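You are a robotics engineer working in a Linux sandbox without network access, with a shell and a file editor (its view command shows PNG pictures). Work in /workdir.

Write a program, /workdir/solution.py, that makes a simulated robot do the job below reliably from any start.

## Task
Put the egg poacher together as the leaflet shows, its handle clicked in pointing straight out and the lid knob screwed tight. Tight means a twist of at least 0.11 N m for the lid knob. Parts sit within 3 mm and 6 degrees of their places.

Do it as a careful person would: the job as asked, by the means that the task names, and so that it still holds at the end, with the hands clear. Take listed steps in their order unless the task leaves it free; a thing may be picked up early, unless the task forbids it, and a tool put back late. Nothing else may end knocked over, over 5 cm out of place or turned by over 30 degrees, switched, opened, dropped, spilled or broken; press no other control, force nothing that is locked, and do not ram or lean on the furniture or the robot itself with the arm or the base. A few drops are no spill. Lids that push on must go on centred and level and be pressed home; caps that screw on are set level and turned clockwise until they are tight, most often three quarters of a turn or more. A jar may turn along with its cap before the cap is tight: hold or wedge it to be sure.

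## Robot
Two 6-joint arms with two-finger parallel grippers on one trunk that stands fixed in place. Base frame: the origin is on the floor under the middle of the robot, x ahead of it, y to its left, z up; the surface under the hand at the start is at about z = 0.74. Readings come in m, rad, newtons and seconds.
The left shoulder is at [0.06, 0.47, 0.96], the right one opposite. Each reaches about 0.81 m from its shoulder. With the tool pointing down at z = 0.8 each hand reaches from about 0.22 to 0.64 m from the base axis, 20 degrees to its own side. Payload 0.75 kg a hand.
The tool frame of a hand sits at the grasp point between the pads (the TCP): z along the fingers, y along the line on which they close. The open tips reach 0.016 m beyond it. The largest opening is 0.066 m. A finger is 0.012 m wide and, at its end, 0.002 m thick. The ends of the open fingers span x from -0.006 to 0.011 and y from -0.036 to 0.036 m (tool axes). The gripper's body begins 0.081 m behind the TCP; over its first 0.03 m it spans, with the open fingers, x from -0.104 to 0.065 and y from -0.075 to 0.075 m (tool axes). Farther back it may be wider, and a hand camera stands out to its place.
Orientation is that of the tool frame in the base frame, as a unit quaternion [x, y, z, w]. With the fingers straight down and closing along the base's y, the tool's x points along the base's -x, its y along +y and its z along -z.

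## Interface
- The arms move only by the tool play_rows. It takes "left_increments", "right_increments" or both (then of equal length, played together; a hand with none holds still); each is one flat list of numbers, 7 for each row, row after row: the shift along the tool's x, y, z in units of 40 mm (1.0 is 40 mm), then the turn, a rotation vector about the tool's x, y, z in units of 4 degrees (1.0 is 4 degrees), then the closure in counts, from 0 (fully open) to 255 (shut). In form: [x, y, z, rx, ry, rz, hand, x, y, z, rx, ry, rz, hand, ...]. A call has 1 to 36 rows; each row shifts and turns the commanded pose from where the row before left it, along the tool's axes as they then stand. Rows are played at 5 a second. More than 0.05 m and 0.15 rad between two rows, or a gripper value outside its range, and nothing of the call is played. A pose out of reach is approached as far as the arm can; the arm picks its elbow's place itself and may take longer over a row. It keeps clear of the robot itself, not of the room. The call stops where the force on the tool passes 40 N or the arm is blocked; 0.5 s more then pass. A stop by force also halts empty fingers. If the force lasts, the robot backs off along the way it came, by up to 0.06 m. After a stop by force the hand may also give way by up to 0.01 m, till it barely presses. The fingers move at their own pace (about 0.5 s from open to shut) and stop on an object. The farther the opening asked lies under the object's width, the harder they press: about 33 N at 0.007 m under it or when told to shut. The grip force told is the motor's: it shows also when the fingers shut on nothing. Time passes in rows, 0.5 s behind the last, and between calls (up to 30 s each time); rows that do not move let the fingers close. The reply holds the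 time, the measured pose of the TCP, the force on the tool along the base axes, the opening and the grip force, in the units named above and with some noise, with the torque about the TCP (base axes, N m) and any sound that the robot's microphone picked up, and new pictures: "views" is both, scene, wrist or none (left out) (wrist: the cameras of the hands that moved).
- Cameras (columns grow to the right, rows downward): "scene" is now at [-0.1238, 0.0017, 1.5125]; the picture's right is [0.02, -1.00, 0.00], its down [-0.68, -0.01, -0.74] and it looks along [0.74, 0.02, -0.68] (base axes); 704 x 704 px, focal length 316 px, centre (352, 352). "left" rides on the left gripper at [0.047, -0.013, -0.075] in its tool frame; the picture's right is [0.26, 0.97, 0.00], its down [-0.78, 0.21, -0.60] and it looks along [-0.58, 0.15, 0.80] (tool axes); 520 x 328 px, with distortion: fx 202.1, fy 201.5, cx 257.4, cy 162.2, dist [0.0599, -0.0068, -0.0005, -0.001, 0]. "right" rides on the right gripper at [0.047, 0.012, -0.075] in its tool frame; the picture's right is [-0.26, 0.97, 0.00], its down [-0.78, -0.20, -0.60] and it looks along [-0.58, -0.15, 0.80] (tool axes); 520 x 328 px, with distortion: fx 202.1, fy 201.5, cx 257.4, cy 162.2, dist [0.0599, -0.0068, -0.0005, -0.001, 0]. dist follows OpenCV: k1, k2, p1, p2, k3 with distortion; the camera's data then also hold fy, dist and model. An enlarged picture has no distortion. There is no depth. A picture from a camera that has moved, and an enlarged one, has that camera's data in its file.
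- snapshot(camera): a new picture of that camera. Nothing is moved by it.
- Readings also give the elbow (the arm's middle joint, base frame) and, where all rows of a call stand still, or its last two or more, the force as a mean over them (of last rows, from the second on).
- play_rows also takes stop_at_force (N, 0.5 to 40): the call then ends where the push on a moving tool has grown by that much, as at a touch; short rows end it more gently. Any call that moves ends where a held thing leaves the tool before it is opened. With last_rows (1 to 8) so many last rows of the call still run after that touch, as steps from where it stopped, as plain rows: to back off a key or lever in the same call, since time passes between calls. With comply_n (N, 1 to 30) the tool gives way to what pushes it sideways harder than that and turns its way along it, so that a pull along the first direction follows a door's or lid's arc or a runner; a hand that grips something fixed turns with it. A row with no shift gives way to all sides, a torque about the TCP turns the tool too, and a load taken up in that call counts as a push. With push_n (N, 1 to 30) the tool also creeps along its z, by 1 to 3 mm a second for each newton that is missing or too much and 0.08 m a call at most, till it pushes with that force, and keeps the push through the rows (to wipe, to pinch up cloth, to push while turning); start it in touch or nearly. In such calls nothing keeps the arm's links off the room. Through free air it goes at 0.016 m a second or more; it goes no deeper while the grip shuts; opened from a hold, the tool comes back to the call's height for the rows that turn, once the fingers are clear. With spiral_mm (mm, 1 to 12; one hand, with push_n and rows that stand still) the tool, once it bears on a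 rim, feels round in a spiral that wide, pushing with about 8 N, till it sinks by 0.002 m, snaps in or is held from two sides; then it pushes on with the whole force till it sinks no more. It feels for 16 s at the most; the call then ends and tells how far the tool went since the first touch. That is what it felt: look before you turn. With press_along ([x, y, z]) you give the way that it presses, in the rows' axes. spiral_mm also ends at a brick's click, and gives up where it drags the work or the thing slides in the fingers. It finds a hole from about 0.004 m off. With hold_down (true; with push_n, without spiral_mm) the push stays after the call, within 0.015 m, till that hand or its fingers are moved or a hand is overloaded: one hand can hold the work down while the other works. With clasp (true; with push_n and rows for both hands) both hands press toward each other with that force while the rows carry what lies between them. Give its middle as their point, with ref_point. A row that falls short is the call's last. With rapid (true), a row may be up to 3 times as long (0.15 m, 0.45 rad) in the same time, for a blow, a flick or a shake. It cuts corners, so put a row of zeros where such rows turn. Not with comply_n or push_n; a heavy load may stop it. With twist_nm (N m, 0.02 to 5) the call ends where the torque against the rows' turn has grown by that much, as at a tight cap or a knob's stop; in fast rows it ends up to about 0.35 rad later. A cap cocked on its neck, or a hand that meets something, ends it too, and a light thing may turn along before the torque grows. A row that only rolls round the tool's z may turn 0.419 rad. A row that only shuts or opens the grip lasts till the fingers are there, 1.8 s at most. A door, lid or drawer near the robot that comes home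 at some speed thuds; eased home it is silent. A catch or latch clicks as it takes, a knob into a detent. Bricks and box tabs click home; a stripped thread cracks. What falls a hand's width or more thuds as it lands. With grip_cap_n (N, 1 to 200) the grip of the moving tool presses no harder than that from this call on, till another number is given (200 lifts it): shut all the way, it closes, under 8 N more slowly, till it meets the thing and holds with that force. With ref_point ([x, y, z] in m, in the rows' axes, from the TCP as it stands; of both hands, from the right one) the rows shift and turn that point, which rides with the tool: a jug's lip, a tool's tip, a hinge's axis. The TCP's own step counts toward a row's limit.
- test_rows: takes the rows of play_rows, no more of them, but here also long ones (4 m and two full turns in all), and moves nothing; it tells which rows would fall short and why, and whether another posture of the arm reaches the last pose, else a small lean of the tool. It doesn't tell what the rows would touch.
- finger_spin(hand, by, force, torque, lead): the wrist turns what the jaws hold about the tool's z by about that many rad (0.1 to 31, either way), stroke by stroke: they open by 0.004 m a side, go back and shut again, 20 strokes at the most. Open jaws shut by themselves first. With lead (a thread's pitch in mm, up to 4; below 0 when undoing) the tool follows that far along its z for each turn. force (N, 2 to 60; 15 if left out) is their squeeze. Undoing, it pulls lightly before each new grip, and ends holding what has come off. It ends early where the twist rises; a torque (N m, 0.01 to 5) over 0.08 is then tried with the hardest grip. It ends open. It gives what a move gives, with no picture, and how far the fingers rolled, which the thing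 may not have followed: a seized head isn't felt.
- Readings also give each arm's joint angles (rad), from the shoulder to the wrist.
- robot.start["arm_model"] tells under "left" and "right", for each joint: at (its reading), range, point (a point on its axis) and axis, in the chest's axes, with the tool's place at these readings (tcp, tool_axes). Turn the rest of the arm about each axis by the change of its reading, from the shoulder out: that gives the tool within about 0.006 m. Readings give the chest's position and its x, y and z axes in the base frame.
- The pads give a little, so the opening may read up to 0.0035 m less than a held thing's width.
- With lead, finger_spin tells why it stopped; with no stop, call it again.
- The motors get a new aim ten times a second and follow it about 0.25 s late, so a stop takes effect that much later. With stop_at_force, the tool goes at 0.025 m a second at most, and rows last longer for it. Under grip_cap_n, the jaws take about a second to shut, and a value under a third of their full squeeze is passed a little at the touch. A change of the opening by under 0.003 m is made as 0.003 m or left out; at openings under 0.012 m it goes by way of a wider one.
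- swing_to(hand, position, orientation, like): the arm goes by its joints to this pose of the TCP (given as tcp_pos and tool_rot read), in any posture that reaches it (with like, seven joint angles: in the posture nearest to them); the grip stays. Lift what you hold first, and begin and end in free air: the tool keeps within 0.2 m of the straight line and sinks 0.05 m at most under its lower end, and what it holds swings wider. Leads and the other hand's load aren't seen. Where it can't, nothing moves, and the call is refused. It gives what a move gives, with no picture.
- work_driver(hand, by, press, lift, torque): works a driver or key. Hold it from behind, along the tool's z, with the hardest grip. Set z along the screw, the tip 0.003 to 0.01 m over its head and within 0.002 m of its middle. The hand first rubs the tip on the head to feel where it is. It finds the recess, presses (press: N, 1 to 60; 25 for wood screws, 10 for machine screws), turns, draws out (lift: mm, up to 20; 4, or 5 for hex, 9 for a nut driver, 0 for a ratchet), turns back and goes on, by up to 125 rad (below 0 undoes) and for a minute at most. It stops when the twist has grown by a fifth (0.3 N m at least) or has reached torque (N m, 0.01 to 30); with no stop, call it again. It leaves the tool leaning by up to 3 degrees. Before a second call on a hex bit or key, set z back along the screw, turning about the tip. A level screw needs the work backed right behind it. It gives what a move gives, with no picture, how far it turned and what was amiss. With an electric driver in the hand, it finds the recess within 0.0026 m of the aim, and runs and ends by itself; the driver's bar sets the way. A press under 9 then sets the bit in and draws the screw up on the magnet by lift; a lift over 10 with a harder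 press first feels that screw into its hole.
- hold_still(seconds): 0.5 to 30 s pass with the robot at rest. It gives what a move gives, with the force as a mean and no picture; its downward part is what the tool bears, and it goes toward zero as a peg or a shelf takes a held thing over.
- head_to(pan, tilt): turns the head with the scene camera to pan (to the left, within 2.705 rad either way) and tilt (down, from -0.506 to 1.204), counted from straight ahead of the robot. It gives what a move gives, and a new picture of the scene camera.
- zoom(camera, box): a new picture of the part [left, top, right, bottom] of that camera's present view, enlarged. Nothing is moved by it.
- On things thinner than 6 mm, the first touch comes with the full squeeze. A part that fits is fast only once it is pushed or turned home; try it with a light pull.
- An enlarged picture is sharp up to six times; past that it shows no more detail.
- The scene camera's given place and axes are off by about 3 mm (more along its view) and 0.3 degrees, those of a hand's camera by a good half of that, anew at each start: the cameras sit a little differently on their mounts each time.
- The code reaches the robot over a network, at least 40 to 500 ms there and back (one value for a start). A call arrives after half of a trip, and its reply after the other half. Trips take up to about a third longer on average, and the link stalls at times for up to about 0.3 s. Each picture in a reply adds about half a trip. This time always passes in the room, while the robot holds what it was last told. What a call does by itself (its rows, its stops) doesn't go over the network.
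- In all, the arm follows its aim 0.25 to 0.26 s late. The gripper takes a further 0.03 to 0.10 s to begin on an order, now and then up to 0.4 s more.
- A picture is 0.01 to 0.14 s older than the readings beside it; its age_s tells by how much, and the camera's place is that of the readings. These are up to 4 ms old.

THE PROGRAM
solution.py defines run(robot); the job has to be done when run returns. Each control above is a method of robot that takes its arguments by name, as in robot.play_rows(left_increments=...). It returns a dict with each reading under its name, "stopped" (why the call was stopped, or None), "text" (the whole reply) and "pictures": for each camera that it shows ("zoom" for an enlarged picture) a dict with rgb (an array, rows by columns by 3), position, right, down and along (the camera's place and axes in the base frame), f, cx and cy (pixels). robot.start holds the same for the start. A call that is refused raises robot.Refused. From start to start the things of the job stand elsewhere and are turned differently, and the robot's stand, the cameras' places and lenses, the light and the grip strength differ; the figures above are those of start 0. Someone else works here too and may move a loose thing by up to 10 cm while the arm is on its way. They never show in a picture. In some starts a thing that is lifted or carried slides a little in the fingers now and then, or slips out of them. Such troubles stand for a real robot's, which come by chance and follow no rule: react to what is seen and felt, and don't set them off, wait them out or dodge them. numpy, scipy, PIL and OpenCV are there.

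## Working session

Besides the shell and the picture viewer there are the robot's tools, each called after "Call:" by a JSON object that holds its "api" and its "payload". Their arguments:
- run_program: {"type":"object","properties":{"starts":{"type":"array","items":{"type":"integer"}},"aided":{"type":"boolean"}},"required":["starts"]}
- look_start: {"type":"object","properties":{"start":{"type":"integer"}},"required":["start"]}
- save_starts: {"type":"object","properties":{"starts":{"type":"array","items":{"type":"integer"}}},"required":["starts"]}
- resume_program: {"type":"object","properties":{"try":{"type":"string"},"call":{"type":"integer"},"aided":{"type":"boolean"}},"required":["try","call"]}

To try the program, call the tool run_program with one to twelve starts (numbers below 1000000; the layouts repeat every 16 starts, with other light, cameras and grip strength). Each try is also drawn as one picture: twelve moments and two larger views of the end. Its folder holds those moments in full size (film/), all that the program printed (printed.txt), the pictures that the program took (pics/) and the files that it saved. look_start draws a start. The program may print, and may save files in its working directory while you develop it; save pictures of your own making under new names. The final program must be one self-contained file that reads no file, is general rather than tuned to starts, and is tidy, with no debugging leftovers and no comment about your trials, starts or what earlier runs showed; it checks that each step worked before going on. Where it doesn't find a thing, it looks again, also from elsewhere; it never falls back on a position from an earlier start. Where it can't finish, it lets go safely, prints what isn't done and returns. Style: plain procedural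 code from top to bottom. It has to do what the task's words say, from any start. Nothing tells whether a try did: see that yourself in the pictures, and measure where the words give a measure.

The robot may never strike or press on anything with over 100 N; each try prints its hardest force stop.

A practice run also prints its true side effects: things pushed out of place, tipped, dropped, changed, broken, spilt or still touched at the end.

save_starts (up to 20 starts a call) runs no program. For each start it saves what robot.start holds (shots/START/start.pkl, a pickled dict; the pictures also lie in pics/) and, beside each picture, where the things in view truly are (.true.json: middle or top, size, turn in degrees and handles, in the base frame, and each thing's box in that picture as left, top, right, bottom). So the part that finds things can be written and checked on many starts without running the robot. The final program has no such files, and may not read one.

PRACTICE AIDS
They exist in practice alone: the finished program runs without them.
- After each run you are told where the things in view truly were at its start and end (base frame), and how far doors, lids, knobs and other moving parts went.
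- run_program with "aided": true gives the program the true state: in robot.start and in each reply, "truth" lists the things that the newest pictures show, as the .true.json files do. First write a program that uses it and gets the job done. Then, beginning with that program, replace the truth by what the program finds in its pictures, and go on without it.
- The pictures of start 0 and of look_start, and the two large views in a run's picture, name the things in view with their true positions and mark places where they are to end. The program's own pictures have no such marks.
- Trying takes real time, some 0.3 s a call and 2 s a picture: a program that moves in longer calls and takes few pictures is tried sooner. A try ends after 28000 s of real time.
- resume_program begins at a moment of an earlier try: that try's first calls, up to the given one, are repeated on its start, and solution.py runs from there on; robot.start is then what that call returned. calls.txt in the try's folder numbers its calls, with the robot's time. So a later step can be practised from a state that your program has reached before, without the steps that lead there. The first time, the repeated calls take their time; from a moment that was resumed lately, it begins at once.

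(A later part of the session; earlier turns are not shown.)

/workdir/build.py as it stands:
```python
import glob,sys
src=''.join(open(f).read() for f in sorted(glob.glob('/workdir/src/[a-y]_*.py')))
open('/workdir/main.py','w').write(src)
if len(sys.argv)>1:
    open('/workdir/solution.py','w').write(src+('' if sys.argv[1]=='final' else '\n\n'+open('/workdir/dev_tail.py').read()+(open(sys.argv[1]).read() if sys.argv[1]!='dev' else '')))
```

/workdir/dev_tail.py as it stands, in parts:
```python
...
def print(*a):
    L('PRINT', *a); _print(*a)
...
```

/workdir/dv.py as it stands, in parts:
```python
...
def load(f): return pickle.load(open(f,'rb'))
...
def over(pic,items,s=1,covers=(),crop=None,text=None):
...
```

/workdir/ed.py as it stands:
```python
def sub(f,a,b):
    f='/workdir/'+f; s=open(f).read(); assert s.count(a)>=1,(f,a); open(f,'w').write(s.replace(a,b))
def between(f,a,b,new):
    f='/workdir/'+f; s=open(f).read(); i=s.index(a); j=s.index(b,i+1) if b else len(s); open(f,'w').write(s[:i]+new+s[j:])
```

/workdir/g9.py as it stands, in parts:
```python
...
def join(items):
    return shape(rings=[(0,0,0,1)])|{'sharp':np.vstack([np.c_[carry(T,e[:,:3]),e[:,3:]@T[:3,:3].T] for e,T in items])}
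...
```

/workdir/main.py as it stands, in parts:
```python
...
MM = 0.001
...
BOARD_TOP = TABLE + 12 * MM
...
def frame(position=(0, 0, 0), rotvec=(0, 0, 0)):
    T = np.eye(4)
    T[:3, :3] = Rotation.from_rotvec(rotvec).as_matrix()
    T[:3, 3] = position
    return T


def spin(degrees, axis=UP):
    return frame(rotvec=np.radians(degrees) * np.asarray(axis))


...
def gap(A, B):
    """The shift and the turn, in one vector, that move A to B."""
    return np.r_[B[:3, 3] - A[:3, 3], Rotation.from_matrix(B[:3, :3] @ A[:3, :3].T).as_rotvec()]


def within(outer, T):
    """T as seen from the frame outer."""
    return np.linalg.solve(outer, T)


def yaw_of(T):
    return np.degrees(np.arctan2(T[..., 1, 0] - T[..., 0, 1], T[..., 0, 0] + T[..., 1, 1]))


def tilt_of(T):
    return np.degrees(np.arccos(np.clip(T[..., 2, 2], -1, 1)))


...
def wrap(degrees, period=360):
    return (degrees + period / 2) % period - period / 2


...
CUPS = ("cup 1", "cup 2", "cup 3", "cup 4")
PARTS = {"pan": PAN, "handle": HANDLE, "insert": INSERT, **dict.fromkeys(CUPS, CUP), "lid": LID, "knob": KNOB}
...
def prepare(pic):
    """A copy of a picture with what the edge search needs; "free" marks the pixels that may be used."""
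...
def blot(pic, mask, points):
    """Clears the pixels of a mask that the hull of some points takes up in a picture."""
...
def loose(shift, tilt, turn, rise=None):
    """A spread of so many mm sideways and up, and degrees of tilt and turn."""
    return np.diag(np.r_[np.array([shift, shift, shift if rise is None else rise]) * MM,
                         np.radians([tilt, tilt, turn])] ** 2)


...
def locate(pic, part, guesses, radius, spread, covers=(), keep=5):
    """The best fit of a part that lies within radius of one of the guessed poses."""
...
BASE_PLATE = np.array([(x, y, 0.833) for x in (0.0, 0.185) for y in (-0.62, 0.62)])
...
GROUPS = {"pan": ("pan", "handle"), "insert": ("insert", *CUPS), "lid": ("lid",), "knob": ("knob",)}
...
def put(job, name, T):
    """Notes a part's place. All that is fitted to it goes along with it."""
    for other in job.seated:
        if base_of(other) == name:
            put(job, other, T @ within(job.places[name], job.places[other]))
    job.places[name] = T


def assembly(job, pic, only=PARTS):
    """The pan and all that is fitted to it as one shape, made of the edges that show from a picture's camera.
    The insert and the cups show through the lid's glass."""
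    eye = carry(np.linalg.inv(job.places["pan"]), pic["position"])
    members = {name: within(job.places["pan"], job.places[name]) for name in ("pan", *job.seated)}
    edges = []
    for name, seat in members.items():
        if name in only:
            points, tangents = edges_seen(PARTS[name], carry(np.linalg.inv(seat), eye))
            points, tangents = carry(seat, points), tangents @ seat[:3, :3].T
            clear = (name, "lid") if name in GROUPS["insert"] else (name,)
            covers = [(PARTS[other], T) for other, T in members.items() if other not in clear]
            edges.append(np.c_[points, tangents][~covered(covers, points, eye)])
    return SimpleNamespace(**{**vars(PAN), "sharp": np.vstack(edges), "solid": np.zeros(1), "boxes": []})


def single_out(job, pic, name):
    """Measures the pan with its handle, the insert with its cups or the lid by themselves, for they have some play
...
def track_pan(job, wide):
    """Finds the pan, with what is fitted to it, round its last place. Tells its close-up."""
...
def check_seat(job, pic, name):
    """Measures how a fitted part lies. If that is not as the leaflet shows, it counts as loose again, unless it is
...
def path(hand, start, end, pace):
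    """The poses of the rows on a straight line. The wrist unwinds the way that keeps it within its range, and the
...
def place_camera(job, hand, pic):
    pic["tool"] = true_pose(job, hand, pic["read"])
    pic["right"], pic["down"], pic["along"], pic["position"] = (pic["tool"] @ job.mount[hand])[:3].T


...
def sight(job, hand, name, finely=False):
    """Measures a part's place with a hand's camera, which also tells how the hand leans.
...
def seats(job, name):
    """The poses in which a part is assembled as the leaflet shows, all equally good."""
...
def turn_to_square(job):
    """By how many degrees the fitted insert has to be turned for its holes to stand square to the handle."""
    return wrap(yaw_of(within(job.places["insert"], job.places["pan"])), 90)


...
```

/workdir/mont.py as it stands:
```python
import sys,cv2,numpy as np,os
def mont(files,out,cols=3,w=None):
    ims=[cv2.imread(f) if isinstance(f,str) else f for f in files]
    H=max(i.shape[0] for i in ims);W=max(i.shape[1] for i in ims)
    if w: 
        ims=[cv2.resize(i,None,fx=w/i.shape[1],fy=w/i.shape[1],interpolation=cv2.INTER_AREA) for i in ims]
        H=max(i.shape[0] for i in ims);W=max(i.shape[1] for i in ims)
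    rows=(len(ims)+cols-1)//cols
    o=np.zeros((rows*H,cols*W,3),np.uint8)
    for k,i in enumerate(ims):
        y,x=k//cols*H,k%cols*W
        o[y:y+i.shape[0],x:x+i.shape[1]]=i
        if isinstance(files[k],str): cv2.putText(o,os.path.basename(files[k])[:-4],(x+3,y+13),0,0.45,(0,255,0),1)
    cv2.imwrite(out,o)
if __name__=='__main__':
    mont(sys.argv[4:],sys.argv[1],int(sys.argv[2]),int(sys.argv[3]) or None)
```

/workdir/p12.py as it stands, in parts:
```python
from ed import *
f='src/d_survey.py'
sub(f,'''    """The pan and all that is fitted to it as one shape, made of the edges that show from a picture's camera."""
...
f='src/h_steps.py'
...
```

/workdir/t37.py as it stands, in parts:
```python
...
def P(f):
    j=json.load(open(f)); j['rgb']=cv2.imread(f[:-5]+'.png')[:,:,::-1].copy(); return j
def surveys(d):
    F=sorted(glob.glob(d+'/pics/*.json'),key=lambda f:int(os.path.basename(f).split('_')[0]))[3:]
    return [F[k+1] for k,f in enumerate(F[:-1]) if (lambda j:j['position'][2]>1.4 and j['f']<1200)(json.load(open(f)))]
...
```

```bash
cd /workdir; cat t37.py; echo ------; cat t38.py; sed -n '300,334p' runs/047_start43/log.txt | cut -c1-200
```

```text
from dv import *
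import main, json, sys, glob, os
from multiprocessing import Pool
def P(f):
    j=json.load(open(f)); j['rgb']=cv2.imread(f[:-5]+'.png')[:,:,::-1].copy(); return j
def surveys(d):
    F=sorted(glob.glob(d+'/pics/*.json'),key=lambda f:int(os.path.basename(f).split('_')[0]))[3:]
    return [F[k+1] for k,f in enumerate(F[:-1]) if (lambda j:j['position'][2]>1.4 and j['f']<1200)(json.load(open(f)))]
def one(a):
    run,line=a; v=line.split(); s=v[0]; a=np.array(v[1:],float).reshape(-1,3); ins,cups,lid,h=a[0],a[1:5],a[5],a[6]
    c=(ins[:2]+lid[:2])/2; d=np.degrees(np.arctan2(*(h[:2]-c)[::-1])); skew=wrap(h[2]-d)*184/117; py=h[2]-skew
    w90=lambda x:(x+45)%90-45
    job = SimpleNamespace(places={}, surveyed={}, seated=[], doubted=set(),tries=dict.fromkeys(PARTS,0))
    job.places['pan']=frame([*c*MM,BOARD_TOP])@spin(py)
    for n in ['handle','insert',*CUPS,'lid']:
        job.places[n]=seats(job,n)[0]; job.seated.append(n)
    pic=prepare(P(surveys(f'runs/{run}_start{s}')[-2])); pan=job.places['pan']
    put(job,'pan',locate(pic,assembly(job,pic),[pan@spin(a) for a in range(-12,13,3)],30*MM,loose(5,.05,3,.2)).pose)
    single_out(job,pic,'pan'); job.seated.remove('lid'); L=job.places.pop('lid')
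    sc=single_out(job,pic,'insert'); rel=w90(yaw_of(within(job.places['pan'],job.places['insert'])))
    out=[]
    for n in CUPS:
        T=job.places[n]; fit=locate(pic,CUP,[T@spin(a) for a in (0,-12,-8,-4,4,8,12)],8*MM,loose(3,3,4,.3),covers_of(job,n),9)
        e=gap(T,fit.pose); k=np.argmin(abs(wrap(cups[:,2]-py-yaw_of(within(job.places['pan'],T)))))
        out.append((fit.score,np.degrees(e[5]),w90(cups[k,2]-ins[2]-45),np.hypot(*e[:2])*1000,tilt_of(fit.pose)))
    return s,sc,rel,w90(ins[2]-py),np.array(out)
if __name__=='__main__':
    cv2.setNumThreads(1)
    A=[(r,l) for r in ('031','032','035','039') for l in open(f'e{r}.txt') if l.strip() and not l.startswith('71')]
    with Pool(2) as p: R=p.map(one,A)
    pickle.dump(R,open('glass.pkl','wb'))
    for s,sc,rel,tr,o in R: print(s,f'ins {sc:.2f} {rel:5.1f}/{tr:5.1f} cups sc',o[:,0].round(2),'err',(o[:,1]-o[:,2]).round(0),f'mm {o[:,3].max():.1f} tilt {o[:,4].max():.1f}')
------
from t37 import *
ims=[]
for run,s in (('032','58'),('032','61'),('039','85'),('032','64')):
    line=[l for l in open(f'e{run}.txt') if l.startswith(s)][0]
    v=line.split(); a=np.array(v[1:],float).reshape(-1,3); ins,cups,lid,h=a[0],a[1:5],a[5],a[6]
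    c=(ins[:2]+lid[:2])/2; d=np.degrees(np.arctan2(*(h[:2]-c)[::-1])); skew=wrap(h[2]-d)*184/117; py=h[2]-skew
    job = SimpleNamespace(places={}, surveyed={}, seated=[], doubted=set(),tries=dict.fromkeys(PARTS,0))
    job.places['pan']=frame([*c*MM,BOARD_TOP])@spin(py)
    for n in ['handle','insert',*CUPS,'lid']:
        job.places[n]=seats(job,n)[0]; job.seated.append(n)
    pic=prepare(P(surveys(f'runs/{run}_start{s}')[-2])); pan=job.places['pan']
    put(job,'pan',locate(pic,assembly(job,pic),[pan@spin(a) for a in range(-12,13,3)],30*MM,loose(5,.05,3,.2)).pose)
    print(s,single_out(job,pic,'pan'),show(job.places['pan']),py); job.seated.remove('lid'); L=job.places.pop('lid')
    sc=single_out(job,pic,'insert'); it=[(assembly(job,pic,GROUPS['pan']),job.places['pan'])]
    for n in CUPS:
        T=job.places[n]; fs=[locate(pic,CUP,[T@spin(a)],8*MM,loose(3,3,4,.3),covers_of(job,n),9) for a in (0,-12,-8,-4,4,8,12)]
        print('  ',[(round(float(np.degrees(gap(T,f.pose)[5])),1),round(float(f.score),3)) for f in fs]); it.append((CUP,max(fs,key=lambda f:f.score).pose))
    ims.append(over(pic,it,1,text=s))
mont(ims,'m.png',2,700)
        #685 t963 play r n2 d[ 0.2  0.3 -2.5] g85 -> [ 638.2 -338.3  820.3] yaw 14.7 ax [-10.   -6.4] F[ 1.3 -1.1  1.6] M[-0.07  0.13  0.08] op 43.7   
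        #686 t964 play r n2 d[-0.1  0.2 -2.5] g85 -> [ 638.9 -338.1  820.3] yaw 14.7 ax [-10.2  -6.4] F[ 2.2 -0.1  1.6] M[-0.06  0.19  0.05] op 43.7   
        #687 t964 play r n2 d[-0.6  0.1 -2.5] g85 -> [ 637.3 -337.1  817.4] yaw 14.8 ax [-10.   -6.4] F[-9.6 -1.9  0.8] M[ 0.06 -0.18 -0.02] op 43.7   
        #688 t966 play r n2 d[ 0.3 -0.6 -2.5] g85 -> [ 636.4 -336.3  814.1] yaw 15.0 ax [-9.5 -6.3] F[-8.7 -1.1  0.8] M[0.02 0.04 0.02] op 43.7   
        short [-1.3  1.7  0.4]
      #689 t967 play r n4 d[0. 0. 0.] g255 -> [ 637.5 -337.3  813.9] yaw 14.9 ax [-9.8 -6.2] F[-6.6 -0.4  2.9] M[-0.13 -0.24 -0.04] op 27.4   
    #690 t969 play r n5 d[ 4.8  0.9 34.9] g255 -> [ 637.9 -336.4  832.8] yaw 15.3 ax [-8.3 -6.3] F[-2.2 -0.5  0.1] M[ 0.03 -0.27 -0.03] op 4.9  stopped in row 5 (right hand): the held thing left the t
PRINT the right hand was stopped: stopped in row 5 (right hand): the held thing left the tool; the commanded pose is now the measured one
> clear_hands
  #691 t971 play r n7 d[ 1.9  0.4 50. ] g255 -> [ 633.2 -336.8  860.4] yaw 15.9 ax [-6. -6.] F[ 3.1  1.2 -8.3] M[ 0.05 -0.22 -0.05] op 4.9   
  #692 t972 play r n4 d[ 4.1  0.2 22.5] g255 -> [ 638.4 -335.9  885.2] yaw 15.7 ax [-8.3 -6.6] F[ 9.4  1.6 -6.2] M[ 0.04  0.07 -0.01] op 4.9   
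  > set_down right [ 634. -364.  752.] yaw 0.0 ax [0. 0.]
    #693 t974 play r n6 d[  3.4 -26.3 -19.4] g255 -> [ 645.4 -363.5  879.8] yaw 14.1 ax [-11.5  -6.7] F[ 7.2  1.2 -2. ] M[-0.01  0.18  0.01] op 4.9   
    > sight_load right
      d/043_load_lid score 0.44 grasp changed [ 1.4 -6.8  9.1] [ 0.1  5.6 -0.1]
    > lower right [ 628.6 -358.5  827.9] yaw 15.5 ax [15.1  4.1] 
      #695 t977 play r n4 d[-10.8   5.3 -12.2] g255 -> [ 632.  -358.6  854.8] yaw 13.6 ax [-13.5  -6.9] F[12.6  2.1 -5.1] M[-0.06  0.22  0.02] op 4.9   
      #696 t978 play r n3 d[-0.9  0.5 -8.1] g255 -> [ 631.5 -357.6  846.6] yaw 13.2 ax [-15.3  -7.5] F[12.9  1.8 -5.3] M[-0.03  0.19  0.02] op 4.9   
      #697 t979 play r n2 d[-1.2 -0.6 -5.6] g255 -> [ 630.3 -358.3  841.7] yaw 13.2 ax [-15.6  -7.4] F[12.3  1.9 -5.7] M[-0.05  0.22  0.01] op 4.9   
      #698 t980 play r n2 d[-0.5 -0.1 -4.2] g255 -> [ 630.  -358.4  840.4] yaw 13.1 ax [-15.9  -7.4] F[10.7  1.2 -4.6] M[-0.04  0.2   0.03] op 4.9   
      #699 t981 play r n2 d[-0.3  0.  -3.8] g255 -> [ 630.2 -358.3  838.6] yaw 13.1 ax [-16.2  -7.4] F[ 9.9  1.9 -3.8] M[-0.08  0.21  0.04] op 4.9   
      #700 t982 play r n2 d[-0.6 -0.1 -3.2] g255 -> [ 630.1 -358.8  837.9] yaw 13.3 ax [-16.3  -7.4] F[ 4.   0.1 -5.2] M[ 0.08 -0.19 -0.04] op 4.9   
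      #701 t983 play r n2 d[-0.6  0.3 -3. ] g255 -> [ 630.  -358.8  837.6] yaw 13.3 ax [-16.3  -7.4] F[ 8.1  1.7 -2.7] M[0.   0.23 0.02] op 4.9   
      #702 t984 play r n2 d[-0.5  0.3 -2.9] g255 -> [ 630.4 -358.5  836.7] yaw 13.3 ax [-16.6  -7.3] F[ 6.6  0.7 -2.6] M[ 0.    0.26 -0.01] op 4.9   
      #703 t985 play r n2 d[-0.8  0.  -2.6] g255 -> [ 628.7 -358.5  835.8] yaw 13.3 ax [-16.1  -7.3] F[-3.8 -0.8 -4.5] M[ 0.06 -0.2   0.  ] op 4.9   
      #704 t986 play r n2 d[ 0.3  0.  -2.5] g255 -> [ 628.6 -357.9  835.8] yaw 13.3 ax [-16.1  -7.3] F[-4.9 -0.7 -3.1] M[0.   0.02 0.01] op 4.9   
      #705 t987 play r n2 d[ 0.4 -0.4 -2.5] g255 -> [ 629.  -357.8  835.8] yaw 13.3 ax [-16.2  -7.2] F[-3.7  0.5 -1.3] M[-0.04  0.2   0.05] op 4.9   
      #706 t988 play r n2 d[ 0.1 -0.5 -2.5] g255 -> [ 629.7 -357.9  834.3] yaw 13.3 ax [-16.3  -7.4] F[-4.8 -0.6 -0.1] M[-0.04  0.26  0.05] op 4.9   
      short [1.1 0.6 6.4]
    > sink right 0.0240
      #707 t988 play r n2 d[-0.3 -0.1 -2.5] g255 -> [ 630.2 -357.6  833.5] yaw 13.3 ax [-16.5  -7.4] F[-8.1 -1.7 -0.4] M[ 0.   -0.17 -0.01] op 4.9   
    > let_go right
      #708 t990 play r n2 d[0. 0. 5.] g255 -> [ 628.9 -357.8  833.5] yaw 13.2 ax [-16.   -7.3] F[-6.5 -0.9 -3. ] M[ 0.03 -0.28 -0.03] op 4.9   
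      #709 t991 play r n4 d[0. 0. 0.] g174 -> [ 630.6 -357.5  835.8] yaw 13.3 ax [-16.2  -7.5] F[-6.2 -0.8  0.4] M[-0.01 -0.22  0.  ] op 21.1   
      #710 t994 play r n9 d[ 5.9  0.7 67.3] g174 -> [ 632.5 -356.3  887.4] yaw 13.8 ax [-14.9  -7.7] F[ 1.6 -0.2 -4.6] M[ 0.06 -0.2  -0.01] op 21.1   
```

```bash
cd /workdir && cat dv.py; ls runs/*/d/*sits_lid.pkl | wc -l; nproc
```

```text
from scipy.spatial import cKDTree
from main import *
import pickle,time
from mont import mont
np.set_printoptions(precision=3,suppress=True,linewidth=200)
def load(f): return pickle.load(open(f,'rb'))
def getpic(f): return prepare(load(f)['pic'])
def show(T): return f"p {np.round(T[:3,3]*1000,1)} yaw {yaw_of(T):.1f} tilt {tilt_of(T):.1f} axis {np.round(np.degrees(T[:2,2]),1)}"
def over(pic,items,s=1,covers=(),crop=None,text=None):
    im=np.ascontiguousarray(pic['rgb'][:,:,::-1])
    im=cv2.resize(im,None,fx=s,fy=s,interpolation=cv2.INTER_CUBIC) if s!=1 else im.copy()
    allp=[]
    for k,(part,T) in enumerate(items):
        P,u,n=outline(pic,part,T,covers)
        ok=usable(pic,u); allp.append(u)
        for v,o in zip(u,ok):
            if abs(v).max()<2000: cv2.circle(im,tuple(int(round(((x+.5)*s-.5)*16)) for x in v),12,[(0,255,0),(255,255,0),(255,0,255)][k%3] if o else (0,0,255),-1,cv2.LINE_AA,4)
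    if crop and sum(map(len,allp)):
        u=np.vstack(allp)*s; lo=np.maximum(u.min(0)-crop,0).astype(int); hi=(u.max(0)+crop).astype(int)
        if lo[0]<im.shape[1]-5 and lo[1]<im.shape[0]-5 and hi.min()>5: im=im[lo[1]:hi[1],lo[0]:hi[0]].copy()
    if text: cv2.putText(im,text,(3,13),0,0.45,(0,0,0),3); cv2.putText(im,text,(3,13),0,0.45,(0,255,0),1)
    return im
def shapefit(make,x0,free,pics,poses,iters=(6,4,3,2,2,1.5,1.5),sps=None,covers=None,sig=3,groups=None):
    x=dict(x0); poses=list(poses); pri=list(poses); nf=len(free)
    for reach in iters:
        part=make(x); N=nf+6*len(pics); rows=[]
        alts=[make({**x,k:x[k]+1e-3}) for k in free]
        for al in alts: al.solid=al.solid*0; al.boxes=al.boxes[:0]
        for i,(pic,T) in enumerate(zip(pics,poses)):
            P,u,n=outline(pic,part,T,covers[i] if covers else ()); ok=usable(pic,u); P,u,n=P[ok],u[ok],n[ok]
            off,cl=edge_offsets(pic,u,n,reach); J=np.zeros((len(P),N)); eye=carry(np.linalg.inv(T),pic['position'])
            for j,al in enumerate(alts):
                Q,_=edges_seen(al,eye); d,k=cKDTree(Q).query(P)
                J[:,j]=((project(pic,carry(T,Q[k]))-u)*n).sum(1)/1e-3*(d<2e-5)
            for j,d in enumerate(1e-5*np.eye(6)): J[:,nf+6*i+j]=((project(pic,carry(moved(T,d[:3],d[3:]),P))-u)*n).sum(1)/1e-5
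            rows.append((J,off,cl))
        J,off,cl=(np.concatenate(v) for v in zip(*rows))
        H=np.diag(np.r_[np.ones(nf)/sig**2,np.tile(1/np.r_[[.01]*3,np.radians([3,3,10])]**2,len(pics))])
        for i,sp in enumerate(sps or []):
            if sp is not None: H[nf+6*i:nf+6*i+6,nf+6*i:nf+6*i+6]=np.linalg.inv(sp)
        if groups is not None:
            G=np.array(groups); H[nf:,nf:]=np.linalg.inv(np.kron(G[:,None]==G,loose(15,3,10))+np.kron(np.eye(len(G)),loose(.3,.15,.15)))
        g=np.r_[[x0[k]-x[k] for k in free],np.concatenate([gap(a,b) for a,b in zip(poses,pri)])]
        st=np.zeros(N)
        for _ in range(5):
            w=cl**2/(1+((off-J@st)/(.3*reach))**2)**2
            A=J.T@(J*w[:,None])+H; st=np.linalg.solve(A,J.T@(w*off)+H@g)
        for j,k in enumerate(free): x[k]+=st[j]
        poses=[moved(T,st[nf+6*i:nf+6*i+3],st[nf+6*i+3:nf+6*i+6]) for i,T in enumerate(poses)]
    sd=np.sqrt(np.diag(np.linalg.inv(A)))
    print({k:f'{x[k]:.2f}±{sd[j]:.2f}' for j,k in enumerate(free)})
    return x,poses
def toolpose(r,h):
    return frame(r[h+'_tcp_pos'],Rotation.from_quat(r[h+'_tool_rot']).as_rotvec())
def mask_fingers(pic,tool,opening):
    for side in (1,-1):
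        c=(np.array(FINGER_HULL)*MM+[0,opening/2,0])*[1,side,1]
        blot(pic,pic['free'],carry(tool,np.vstack([np.linspace(a,b,8) for a in c for b in c])))
54
2
```

```bash
cd /workdir && python3 build.py && cat > t39.py <<'E'
from t37 import *
def one(a):
    run,line=a; v=line.split(); s=v[0]; a=np.array(v[1:],float).reshape(-1,3); ins,cups,lid,h=a[0],a[1:5],a[5],a[6]
    c=(ins[:2]+lid[:2])/2; d=np.degrees(np.arctan2(*(h[:2]-c)[::-1])); skew=wrap(h[2]-d)*184/117; py=h[2]-skew
    job = SimpleNamespace(places={}, surveyed={}, seated=[], doubted=set(),tries=dict.fromkeys(PARTS,0))
    job.places['pan']=frame([*c*MM,BOARD_TOP])@spin(py)
    for n in ['handle','insert',*CUPS,'lid']:
        job.places[n]=seats(job,n)[0]; job.seated.append(n)
    pic=prepare(P(surveys(f'runs/{run}_start{s}')[-2])); pan=job.places['pan']
    put(job,'pan',locate(pic,assembly(job,pic),[pan@spin(a) for a in range(-12,13,3)],30*MM,loose(5,.05,3,.2)).pose)
    single_out(job,pic,'pan'); sc=single_out(job,pic,'insert')
    fits=[]; _l=main.locate
    def l(*a,**k): fits.append(_l(*a,**k)); return fits[-1]
    main.locate=l; out=[]
    for n in CUPS:
        T=job.places[n]; check_seat(job,pic,n); f=fits[-1] if fits[-1].score>fits[-2].score+.015 else fits[-2]; e=gap(T,f.pose)
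        k=np.argmin(abs(wrap(cups[:,2]-py-yaw_of(within(job.places['pan'],T)))))
        out.append((f.score,np.degrees(e[5]),wrap(cups[k,2]-ins[2]-45,90),np.hypot(*e[:2])*1000,tilt_of(f.pose),n in job.seated))
    main.locate=_l
    return s,sc,-turn_to_square(job),wrap(ins[2]-py,90),np.array(out)
if __name__=='__main__':
    cv2.setNumThreads(1)
    A=[(r,l) for r in ('031','032','035','039') for l in open(f'e{r}.txt') if l.strip() and not l.startswith('71')]
    with Pool(2) as p: R=p.map(one,A)
    for s,sc,rel,tr,o in R: print(s,f'ins {sc:.2f} {rel:4.1f}/{tr:4.1f} min {o[:,0].min():.2f}',o[:,1].round(0),o[:,2].round(0),f'{o[:,3].max():.1f}mm {o[:,4].max():.1f}', '' if o[:,5].all() else 'LOOSE', 'ASKEW'*int(abs(rel)>3))
E
time python3 t39.py
```

```text
44 ins 0.69  0.8/ 0.4 min 0.76 [ 3.  3.  1. -0.] [3. 5. 2. 0.] 1.0mm 0.7  
45 ins 0.74 -0.4/ 0.4 min 0.74 [-1.  1. -3.  1.] [-1.  0. -3.  0.] 0.3mm 0.2  
46 ins 0.71 -1.7/-0.6 min 0.71 [ 2.  1.  0. -1.] [ 2.  0.  0. -1.] 0.8mm 0.3  
47 ins 0.79 -0.9/-1.3 min 0.77 [-1. -1. -0.  0.] [-1. -1.  0.  1.] 0.2mm 0.2  
48 ins 0.74 -0.8/ 0.4 min 0.69 [ 1.  0.  0. -0.] [1. 1. 0. 0.] 0.8mm 0.1  
49 ins 0.66 -0.8/-1.4 min 0.73 [-0.  0.  0. -0.] [0. 1. 1. 0.] 0.7mm 0.8  
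50 ins 0.61 -0.2/-0.7 min 0.70 [ 1.  1.  0. -0.] [1. 1. 1. 0.] 0.9mm 0.7  
51 ins 0.64 -0.1/ 0.1 min 0.75 [-0. -1.  0. -2.] [0. 0. 1. 0.] 0.8mm 0.9  
52 ins 0.79 -0.4/-1.1 min 0.75 [ 0. -0. -3.  0.] [ 0.  0. -2.  1.] 0.4mm 0.2  
53 ins 0.56  0.6/ 0.0 min 0.69 [0. 1. 0. 1.] [-1.  0.  0.  1.] 2.2mm 0.9  
54 ins 0.66 -1.1/-0.3 min 0.73 [1. 1. 0. 1.] [0. 1. 0. 0.] 1.3mm 0.5  
55 ins 0.67 -0.8/ 0.0 min 0.74 [ 1.  1. -0. -1.] [ 0.  0.  0. -1.] 0.9mm 0.5  
56 ins 0.62 -0.8/-0.1 min 0.76 [-0. -0. -1. -0.] [ 0. -1. -1.  0.] 1.1mm 0.6  
57 ins 0.70  1.9/ 2.0 min 0.58 [-0. -1.  0. -1.] [ 0. -1.  1.  0.] 0.6mm 0.4  
58 ins 0.55 -0.3/ 1.0 min 0.75 [ 2.  2. -0.  1.] [2. 2. 0. 1.] 1.8mm 1.3  
59 ins 0.63 -0.3/-1.0 min 0.77 [ 0. -2. -1. -2.] [1. 0. 0. 0.] 1.1mm 1.0  
60 ins 0.74  2.2/ 2.9 min 0.74 [ 3.  1. -1. -1.] [3. 2. 0. 0.] 0.3mm 0.4  
61 ins 0.53 -1.3/-0.6 min 0.75 [ 1.  0. -1.  0.] [ 1.  0. -1.  0.] 2.1mm 0.9  
62 ins 0.62 -0.4/-0.5 min 0.77 [ 1.  2. -0.  0.] [1. 3. 0. 1.] 1.6mm 0.5  
63 ins 0.71 -1.8/-0.6 min 0.75 [-0. -1. -1. -0.] [-1. -2. -1. -1.] 0.7mm 0.6  
64 ins 0.55 -2.7/-1.2 min 0.77 [ 1.  0. -1.  1.] [1. 1. 0. 1.] 1.6mm 0.9  
65 ins 0.74  0.1/ 0.6 min 0.71 [ 1.  1. -0. -0.] [0. 1. 0. 0.] 0.5mm 0.6  
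66 ins 0.68 -1.0/-0.2 min 0.77 [ 1.  1. -0. -1.] [ 1.  1.  0. -1.] 1.0mm 0.7  
67 ins 0.51 -0.2/-0.2 min 0.76 [ 1. -0.  1. -2.] [1. 0. 0. 0.] 2.4mm 1.5  
68 ins 0.72  0.2/ 1.5 min 0.73 [ 1. -1. -1. -2.] [ 0. -1. -1. -1.] 0.6mm 0.7  
69 ins 0.63 -1.9/-1.6 min 0.73 [ 0. -0.  0. -1.] [0. 0. 0. 0.] 1.2mm 0.4  
70 ins 0.56 -0.6/ 0.1 min 0.62 [-1.  1. -0.  0.] [0. 3. 0. 2.] 1.0mm 1.1  
72 ins 0.70 -0.6/ 0.2 min 0.73 [ 1. -1. -2. -2.] [ 1. -1. -2. -1.] 0.4mm 0.5  
73 ins 0.67 -0.5/ 0.2 min 0.77 [ 1. -0. -1.  0.] [ 1. -1.  0.  0.] 0.8mm 0.7  
74 ins 0.69 -1.0/-0.5 min 0.77 [ 0.  2.  0. -1.] [ 0.  2.  0. -1.] 1.2mm 0.3  
75 ins 0.63 -1.5/-0.5 min 0.76 [2. 2. 0. 0.] [2. 2. 0. 0.] 0.7mm 0.6  
76 ins 0.64 -0.4/ 0.1 min 0.76 [ 1.  4.  1. -1.] [ 1.  4.  1. -1.] 0.6mm 0.6  
77 ins 0.72 -0.9/ 0.1 min 0.72 [-0. -1. -1. -0.] [ 1. -1. -1. -1.] 0.7mm 0.5  
78 ins 0.57 -0.4/ 1.1 min 0.68 [ 1.  1. -0.  1.] [1. 1. 0. 0.] 1.0mm 1.1  
79 ins 0.73 -0.6/ 0.0 min 0.74 [-0. -1. -0.  0.] [ 0. -1.  0.  0.] 0.5mm 0.5  
80 ins 0.63 -1.4/-0.6 min 0.74 [ 2.  1. -1.  0.] [2. 1. 0. 1.] 1.1mm 0.5  
81 ins 0.75 -0.7/ 0.3 min 0.77 [ 1.  0. -0. -0.] [0. 1. 0. 0.] 0.4mm 0.4  
82 ins 0.66 -0.8/-0.8 min 0.77 [ 0. -0. -0. -0.] [0. 0. 1. 0.] 1.1mm 0.4  
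83 ins 0.72  0.9/ 1.0 min 0.74 [-1. -0.  2. -1.] [-1.  0.  3.  0.] 0.4mm 0.2  
84 ins 0.75  1.6/ 1.7 min 0.76 [ 1. -0.  0. -1.] [1. 1. 1. 0.] 0.6mm 0.6  
85 ins 0.55 -5.1/-3.3 min 0.69 [-1.  0.  1.  0.] [-2.  0.  2.  0.] 1.2mm 1.1  ASKEW
86 ins 0.72 -0.8/-1.1 min 0.75 [ 2. -3.  0.  0.] [ 2. -3.  1.  0.] 0.4mm 0.4  
87 ins 0.68 -0.9/-1.1 min 0.76 [-0.  1. -1. -0.] [0. 2. 0. 0.] 0.9mm 0.3  
88 ins 0.64  0.4/ 0.5 min 0.75 [ 1. -1. -1.  0.] [1. 0. 0. 0.] 1.5mm 0.6  
89 ins 0.66  0.4/-0.2 min 0.76 [ 0. -2. -1. -1.] [ 0. -1. -1.  0.] 1.0mm 0.6  
90 ins 0.74 -0.6/-0.6 min 0.79 [ 2.  2.  2. -1.] [3. 3. 3. 0.] 0.8mm 0.8  
91 ins 0.73 -1.7/-0.6 min 0.73 [ 2.  0.  1. -1.] [ 2.  1.  2. -1.] 0.4mm 0.3  
real	0m58.463s
user	1m51.337s
sys	0m1.021s
```

```bash
cd /workdir && cat > t40.py <<'E'
import main, final_v3, pickle, glob, copy, numpy as np, cv2
from types import SimpleNamespace
from multiprocessing import Pool
np.set_printoptions(precision=1,suppress=True,linewidth=200)
def one(f):
    d=pickle.load(open(f,'rb'))
    if 'lid' not in list(d['job']['seated']) or not isinstance(d['job']['seated'],list): return None
    out=[]
    for M in (final_v3,main):
        job=SimpleNamespace(**copy.deepcopy(d['job'])); pic=M.prepare(dict(d['pic'])); pic['free']=d['pic']['free'].copy()
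        M.place_camera(job,'right',pic); M.hand_picture=lambda *a,**k:pic
        fits=[]; _l=M.locate
        def l(*a,**k): fits.append(_l(*a,**k)); return fits[-1]
        M.locate=l
        try: M.sight(job,'right','lid'); ok=True
        except M.Mishap: ok=False
        M.locate=_l
        out.append((ok,fits[-3 if ok else -1].score,job.places['lid'],np.degrees(job.lean['right'])))
    a,b=out
    return f[5:16],a[0],b[0],a[1],b[1],main.gap(a[2],b[2])[:3]*1000,b[3]-a[3]
if __name__=='__main__':
    cv2.setNumThreads(1)
    F=sorted(glob.glob('runs/02[5-7]*/d/*see_lid.pkl'))
    with Pool(2) as p: R=[r for r in p.map(one,F) if r]
    print(len(R),'ok',sum(r[1] for r in R),sum(r[2] for r in R))
    S=np.array([r[3:5] for r in R]); print('score min',S.min(0).round(2).tolist(),'mean',S.mean(0).round(2).tolist())
    D=np.array([r[5] for r in R]); print('diff mean',D.mean(0),'sd',D.std(0),'max',abs(D).max(0))
    L=np.array([r[6] for r in R]); print('lean mean',L.mean(0),'sd',L.std(0),'max',abs(L).max(0))
    for r in sorted(R,key=lambda r:r[4])[:6]+sorted(R,key=lambda r:-np.linalg.norm(r[5]))[:6]: print(r[0],f'{r[3]:.2f} {r[4]:.2f}',r[5],r[6])
E
time python3 t40.py
```

```text
70 ok 70 70
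score min [0.63, 0.49] mean [0.75, 0.71]
diff mean [-1.3 -1.6 -0. ] sd [3.3 2.7 1.5] max [12.7 13.9  5. ]
lean mean [ 0.7 -0.2] sd [1.4 0.8] max [6.6 3.4]
026_start24 0.71 0.49 [-9.8 -1.  -5. ] [2.8 2.2]
025_start14 0.69 0.50 [ 6.5 -0.9 -2.1] [-2.3 -1.2]
026_start18 0.73 0.52 [ 4.1  2.  -3. ] [-1.5  0. ]
026_start18 0.76 0.52 [ 3.8  2.9 -4.1] [-2.   0.1]
026_start23 0.78 0.56 [-12.7 -13.9   0.2] [ 6.6 -0.9]
026_start23 0.79 0.59 [-6.4 -8.5 -3.8] [ 4.2 -1.2]
026_start23 0.78 0.56 [-12.7 -13.9   0.2] [ 6.6 -0.9]
026_start23 0.79 0.59 [-6.4 -8.5 -3.8] [ 4.2 -1.2]
026_start24 0.71 0.49 [-9.8 -1.  -5. ] [2.8 2.2]
026_start16 0.73 0.75 [ 2.9 -9.3  1.1] [ 0.4 -3.4]
026_start27 0.74 0.71 [-6.4 -5.7 -0.8] [ 3.  -0.1]
026_start21 0.80 0.60 [ 5.8 -2.7  4.6] [-1.4 -2.1]
real	0m51.037s
user	1m32.861s
sys	0m0.391s
```

```bash
cd /workdir && python3 - <<'E'
from ed import *
f='src/d_survey.py'
sub(f,'''    The insert and the cups show through the lid's glass."""''','''    Where only the insert and its cups are asked for, they show through the lid's glass."""''')
sub(f,'''            clear = (name, "lid") if name in GROUPS["insert"] else (name,)
''','''            clear = (name, "lid") if only == GROUPS["insert"] else (name,)
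''')
E
python3 build.py && python3 t40.py | head -4 && python3 t39.py | awk '{print}' | grep -c . && python3 t39.py | grep "LOOSE\|ASKEW"; diff final_v3.py main.py; awk 'length>120' main.py
```

```text
70 ok 70 70
score min [0.63, 0.63] mean [0.75, 0.75]
diff mean [0. 0. 0.] sd [0. 0. 0.] max [0. 0. 0.]
lean mean [0. 0.] sd [0. 0.] max [0. 0.]
47
58 ins 0.39 -0.0/ 1.0 min 0.71 [12. 12. 10. 11.] [2. 2. 0. 1.] 11.5mm 1.3 LOOSE 
85 ins 0.55 -5.1/-3.3 min 0.69 [-1.  0.  1.  0.] [-2.  0.  2.  0.] 1.2mm 1.1  ASKEW
516c516,517
<     """The pan and all that is fitted to it as one shape, made of the edges that show from a picture's camera."""
---
>     """The pan and all that is fitted to it as one shape, made of the edges that show from a picture's camera.
>     Where only the insert and its cups are asked for, they show through the lid's glass."""
524c525,526
<             covers = [(PARTS[other], T) for other, T in members.items() if other != name]
---
>             clear = (name, "lid") if only == GROUPS["insert"] else (name,)
>             covers = [(PARTS[other], T) for other, T in members.items() if other not in clear]
614c616
<     fast or has been laid in three times; then it is noted as doubtful."""
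---
>     fast or has been laid in three times; then it is noted as doubtful. The insert's turn is put right in place."""
617,619c619,623
<     guesses = [T] + [T @ spin(3.5, heading(a)) for a in range(0, 360, 45) if big]
<     guesses += [T @ spin(a) for a in (-12, -8, -4, 4, 8, 12) if part is INSERT or part is CUP]
<     fit = locate(pic, part, guesses, 8 * MM, loose(3, 3, 4, 0.3), covers_of(job, name), 9)
---
>     tilted = [T] + [T @ spin(3.5, heading(a)) for a in range(0, 360, 45) if big]
>     turned = [T] + [T @ spin(a) for a in (-12, -8, -4, 4, 8, 12) if part is INSERT or part is CUP]
>     fit, other = (locate(pic, part, guesses, 8 * MM, loose(3, 3, 4, 0.3), covers_of(job, name, ["lid"]), 9)
>                   for guesses in (tilted, turned))
>     fit = other if other.score > fit.score + 0.015 else fit
621,622c625
<     turn = abs(skew_of(job.places["pan"], fit.pose) if part is HANDLE else np.degrees(error[5]) * (part.period > 30))
<     level = tilt_of(fit.pose) < (1.5 if big else 5)
---
>     turn = abs(skew_of(job.places["pan"], fit.pose) if part is HANDLE else np.degrees(error[5]) * (part is CUP))
623a627
>     square = turn < (5 if final or "lid" in job.seated else 4) and tilt_of(fit.pose) < (1.5 if big else 5)
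625c629
<     if fit.score > 0.45 and np.hypot(*error[:2]) < 3.5 * MM and turn < (5 if final else 2 if big else 4) and level:
---
>     if fit.score > 0.45 and np.hypot(*error[:2]) < 3.5 * MM and square:
641c645
<     """Parks the hands, checks the parts that were fitted last, and brings the places of all parts up to date.
---
>     """Parks the hands, checks the cups and what was fitted last, and brings the places of all parts up to date.
652,654c656,658
<         if base_of(last) != "pan":
<             single_out(job, pic, base_of(last))
<         for name in [name for name in job.seated if PARTS[name] is PARTS[last]]:
---
>         for name in [name for name in job.seated[:-1] if name in ("insert", "lid")]:
>             single_out(job, pic, name)
>         for name in [name for name in job.seated if name == last or name in CUPS and last != "knob"]:
1431a1436,1458
> def turn_to_square(job):
>     """By how many degrees the fitted insert has to be turned for its holes to stand square to the handle."""
>     return wrap(yaw_of(within(job.places["insert"], job.places["pan"])), 90)
> 
> 
> def square_insert(job):
>     """Takes the fitted insert by its post, eases it off its ledge and turns it, with the cups that it bears, square
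>     to the handle."""
>     turn = turn_to_square(job)
>     job.squarings += 1
>     take_hold(job, "right", "insert", job.places["insert"][None])
>     job.held["right"] = None
>     follow(job, "right", [moved(tool(job, "right"), 7 * MM * UP)])
>     goal = moved(tool(job, "right"), turn=np.radians(turn) * UP)
>     for _ in range(8):
>         left = gap(tool(job, "right"), goal)[5]
>         if np.degrees(left) * np.sign(turn) > 0.5:
>             follow(job, "right", [moved(tool(job, "right"), turn=left * UP)])
>     put(job, "insert", job.places["insert"] @ spin(turn_to_square(job)))
>     set_fingers(job, "right", 34 * MM)
>     let_go(job, "right")
> 
> 
1480,1483c1507,1513
<     far = from_shoulder("right", job.places["pan"][:3, 3])
<     if far > 0.58 and job.seated[-1:] == ["lid"]:
<         return shift(job, job.seated.pop())
<     if not job.seated or far > 0.56 and "lid" not in job.seated:
---
>     far = from_shoulder("right", job.places["pan"][:3, 3]) > (0.58 if "lid" in job.seated else 0.56)
>     lidded = np.linalg.norm(gap(job.places["pan"], job.places["lid"])[:2]) < 0.1
>     askew = "insert" in job.seated and job.squarings < 4 and abs(turn_to_square(job)) > (3 if lidded else 2)
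>     if lidded and "knob" not in job.seated and (far or askew or not all(cup in job.seated for cup in CUPS)):
>         job.seated = [name for name in job.seated if name != "lid"]
>         return shift(job, "lid")
>     if not job.seated or far and not lidded:
1492a1523,1524
>     if askew:
>         return square_insert(job)
1533,1534c1565,1566
<                           snapped=False, turned=0.0, touched=set(), mount={}, mount_told={}, lens={}, descent={},
<                           grasp={}, held=dict.fromkeys(SHOULDER), opening=dict.fromkeys(SHOULDER, OPEN),
---
>                           snapped=False, turned=0.0, squarings=0, touched=set(), mount={}, mount_told={}, lens={},
>                           descent={}, grasp={}, held=dict.fromkeys(SHOULDER), opening=dict.fromkeys(SHOULDER, OPEN),
1556a1589,1590
>     if "insert" in job.seated and abs(turn_to_square(job)) > 5:
>         job.doubted.add("insert")
```

```bash
cd /workdir; cat > t41.py <<'E'
from t37 import *
def pairs(d):
    F=sorted(glob.glob(d+'/pics/*.json'),key=lambda f:int(os.path.basename(f).split('_')[0]))[3:]
    return [(f,F[k+1]) for k,f in enumerate(F[:-1]) if (lambda j:j['position'][2]>1.4 and j['f']<1200)(json.load(open(f)))]
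def one(a,draw=False):
    run,line=a; v=line.split(); s=v[0]; a=np.array(v[1:],float).reshape(-1,3); ins,cups,lid,h=a[0],a[1:5],a[5],a[6]
    c=(ins[:2]+lid[:2])/2; d=np.degrees(np.arctan2(*(h[:2]-c)[::-1])); skew=wrap(h[2]-d)*184/117; py=h[2]-skew
    job = SimpleNamespace(places={}, surveyed={}, seated=[], doubted=set(),tries=dict.fromkeys(PARTS,0))
    job.places['pan']=frame([*c*MM,BOARD_TOP])@spin(py)
    for n in ['handle','insert',*CUPS]:
        job.places[n]=seats(job,n)[0]; job.seated.append(n)
    PP=pairs(f'runs/{run}_start{s}'); res=[]; ims=[]
    for k in (-3,-2):
        if k==-2: job.places['lid']=seats(job,'lid')[0]; job.seated.append('lid')
        job.surveyed['pan']=(job.places['pan'],0)
        wide,pic=(prepare(P(f)) for f in PP[k]); main.close_up=lambda *a,**k:pic
        for p in (wide,pic): blot(p,p['free'],BASE_PLATE)
        try: track_pan(job,wide)
        except Mishap: res.append('nopan'); continue
        sc=single_out(job,pic,'insert'); before=dict(job.places); seated=list(job.seated)
        for n in CUPS: check_seat(job,pic,n)
        res.append(f"pan {wrap(yaw_of(job.places['pan'])-py):5.1f} ins {sc:.2f} {-turn_to_square(job):4.1f} loose {len(seated)-len(job.seated)}")
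        job.places={**before,**{n:job.places[n] for n in job.seated}}; job.seated=seated
        if draw: ims.append(over(pic,[(assembly(job,pic,GROUPS['pan']),job.places['pan']),(assembly(job,pic,GROUPS['insert']),job.places['pan'])],1,text=s))
    if draw: mont(ims,'m.png',2,700)
    return f"{s} true {wrap(ins[2]-py,90):4.1f} | "+' | '.join(res)
A=[(r,l) for r in ('031','032','035','039') for l in open(f'e{r}.txt') if l.strip() and not l.startswith('71')]
if __name__=='__main__':
    cv2.setNumThreads(1)
    if sys.argv[1:]: print(one([a for a in A if a[1].startswith(sys.argv[1])][0],True))
    else:
        with Pool(2) as p: print('\n'.join(p.map(one,A)))
E
time python3 t41.py
```

```text
44 true  0.4 | pan   1.1 ins 0.72  0.3 loose 1 | pan   0.7 ins 0.75  0.7 loose 0
45 true  0.4 | pan   0.0 ins 0.64 -1.0 loose 0 | pan   0.6 ins 0.61  0.3 loose 0
46 true -0.6 | pan   1.0 ins 0.78 -1.6 loose 0 | pan   1.1 ins 0.82 -1.6 loose 0
47 true -1.3 | pan  -0.2 ins 0.85 -0.8 loose 0 | pan  -0.0 ins 0.82 -0.9 loose 0
48 true  0.4 | pan   0.4 ins 0.80 -0.7 loose 0 | pan   0.4 ins 0.80 -0.7 loose 0
49 true -1.4 | pan   1.4 ins 0.73 -1.5 loose 0 | pan   1.8 ins 0.74 -1.9 loose 0
50 true -0.7 | pan  -0.1 ins 0.66 -0.7 loose 0 | pan  -0.8 ins 0.71 -0.2 loose 0
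51 true  0.1 | pan  -0.2 ins 0.71 -0.1 loose 0 | pan  -0.3 ins 0.76  0.0 loose 0
52 true -1.1 | pan  -0.2 ins 0.87 -0.6 loose 0 | pan  -0.1 ins 0.84 -0.6 loose 0
53 true  0.0 | pan   0.3 ins 0.58 -0.9 loose 0 | pan   0.2 ins 0.73 -0.8 loose 0
54 true -0.3 | pan   0.9 ins 0.70 -1.1 loose 0 | pan   1.0 ins 0.78 -1.1 loose 0
55 true  0.0 | pan   0.9 ins 0.71 -1.0 loose 0 | pan   0.9 ins 0.78 -0.9 loose 0
56 true -0.1 | pan   0.3 ins 0.67 -0.6 loose 0 | pan   0.4 ins 0.76 -0.8 loose 0
57 true  2.0 | pan  -5.2 ins 0.72  1.5 loose 0 | pan   0.7 ins 0.75  2.1 loose 0
58 true  1.0 | pan   1.5 ins 0.59  0.3 loose 0 | pan   1.7 ins 0.60  0.1 loose 0
59 true -1.0 | pan  -0.0 ins 0.66 -0.5 loose 0 | pan  -0.0 ins 0.71 -0.4 loose 0
60 true  2.9 | pan   0.4 ins 0.83  2.3 loose 0 | pan   0.4 ins 0.79  2.3 loose 0
61 true -0.6 | pan   0.5 ins 0.58 -1.2 loose 0 | pan   0.9 ins 0.73 -1.6 loose 0
62 true -0.5 | pan   0.5 ins 0.68 -0.3 loose 0 | pan   0.5 ins 0.78 -0.3 loose 0
63 true -0.6 | pan   0.8 ins 0.77 -1.8 loose 0 | pan   0.9 ins 0.77 -1.8 loose 0
64 true -1.2 | pan   2.2 ins 0.59 -2.4 loose 0 | pan   2.1 ins 0.71 -2.5 loose 0
65 true  0.6 | pan   0.4 ins 0.81  0.1 loose 0 | pan   0.4 ins 0.76  0.2 loose 0
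66 true -0.2 | pan   1.0 ins 0.75 -0.9 loose 0 | pan   1.1 ins 0.77 -1.0 loose 0
67 true -0.2 | pan   0.6 ins 0.53 -0.8 loose 0 | pan  -0.0 ins 0.60 -0.2 loose 0
68 true  1.5 | pan   1.0 ins 0.78 -0.1 loose 0 | pan   0.8 ins 0.79  0.3 loose 0
69 true -1.6 | pan  -0.2 ins 0.69 -2.0 loose 0 | pan  -0.1 ins 0.82 -2.1 loose 0
70 true  0.1 | pan  -6.3 ins 0.58 -0.8 loose 0 | pan   0.4 ins 0.66 -0.9 loose 0
72 true  0.2 | pan  -1.7 ins 0.79 -1.4 loose 0 | pan   0.9 ins 0.66 -0.5 loose 0
73 true  0.2 | pan   0.9 ins 0.72 -0.5 loose 0 | pan   0.9 ins 0.72 -0.6 loose 0
74 true -0.5 | pan   0.5 ins 0.69 -1.0 loose 0 | pan   0.7 ins 0.83 -0.9 loose 0
75 true -0.5 | pan   0.6 ins 0.71 -1.3 loose 0 | pan   0.8 ins 0.75 -1.5 loose 0
76 true  0.1 | pan   1.1 ins 0.58 -0.3 loose 0 | pan   0.7 ins 0.72 -0.1 loose 0
77 true  0.1 | pan   1.0 ins 0.80 -0.9 loose 0 | pan   1.0 ins 0.78 -1.0 loose 0
78 true  1.1 | pan   1.5 ins 0.66 -0.3 loose 0 | pan   1.5 ins 0.63 -0.4 loose 0
79 true  0.0 | pan   0.8 ins 0.73 -0.5 loose 0 | pan   0.2 ins 0.70 -0.4 loose 0
80 true -0.6 | pan   2.8 ins 0.79 -1.1 loose 0 | pan   1.8 ins 0.62 -1.2 loose 0
81 true  0.3 | pan   1.4 ins 0.81 -0.7 loose 0 | pan   1.4 ins 0.80 -0.7 loose 0
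82 true -0.8 | pan   0.8 ins 0.72 -1.0 loose 0 | pan   0.8 ins 0.80 -1.0 loose 0
83 true  1.0 | pan   1.1 ins 0.72  0.8 loose 0 | pan   1.0 ins 0.54  1.0 loose 0
84 true  1.7 | pan   0.8 ins 0.86  1.7 loose 0 | pan   0.8 ins 0.81  1.7 loose 0
85 true -3.3 | pan   1.4 ins 0.58 -4.7 loose 0 | pan   1.8 ins 0.63 -5.2 loose 0
86 true -1.1 | pan  -0.2 ins 0.80 -0.7 loose 0 | pan  -0.0 ins 0.79 -0.8 loose 0
87 true -1.1 | pan   0.2 ins 0.74 -1.0 loose 0 | pan   0.1 ins 0.81 -0.9 loose 0
88 true  0.5 | pan   0.5 ins 0.71  0.1 loose 0 | pan   0.1 ins 0.78  0.4 loose 0
89 true -0.2 | pan  -0.7 ins 0.73  0.2 loose 0 | pan  -0.8 ins 0.79  0.3 loose 0
90 true -0.6 | pan   1.2 ins 0.74 -0.6 loose 0 | pan   0.3 ins 0.81 -0.5 loose 0
91 true -0.6 | pan   0.8 ins 0.80 -1.5 loose 0 | pan   1.1 ins 0.80 -1.7 loose 0
real	1m39.864s
user	3m13.292s
sys	0m0.768s
```

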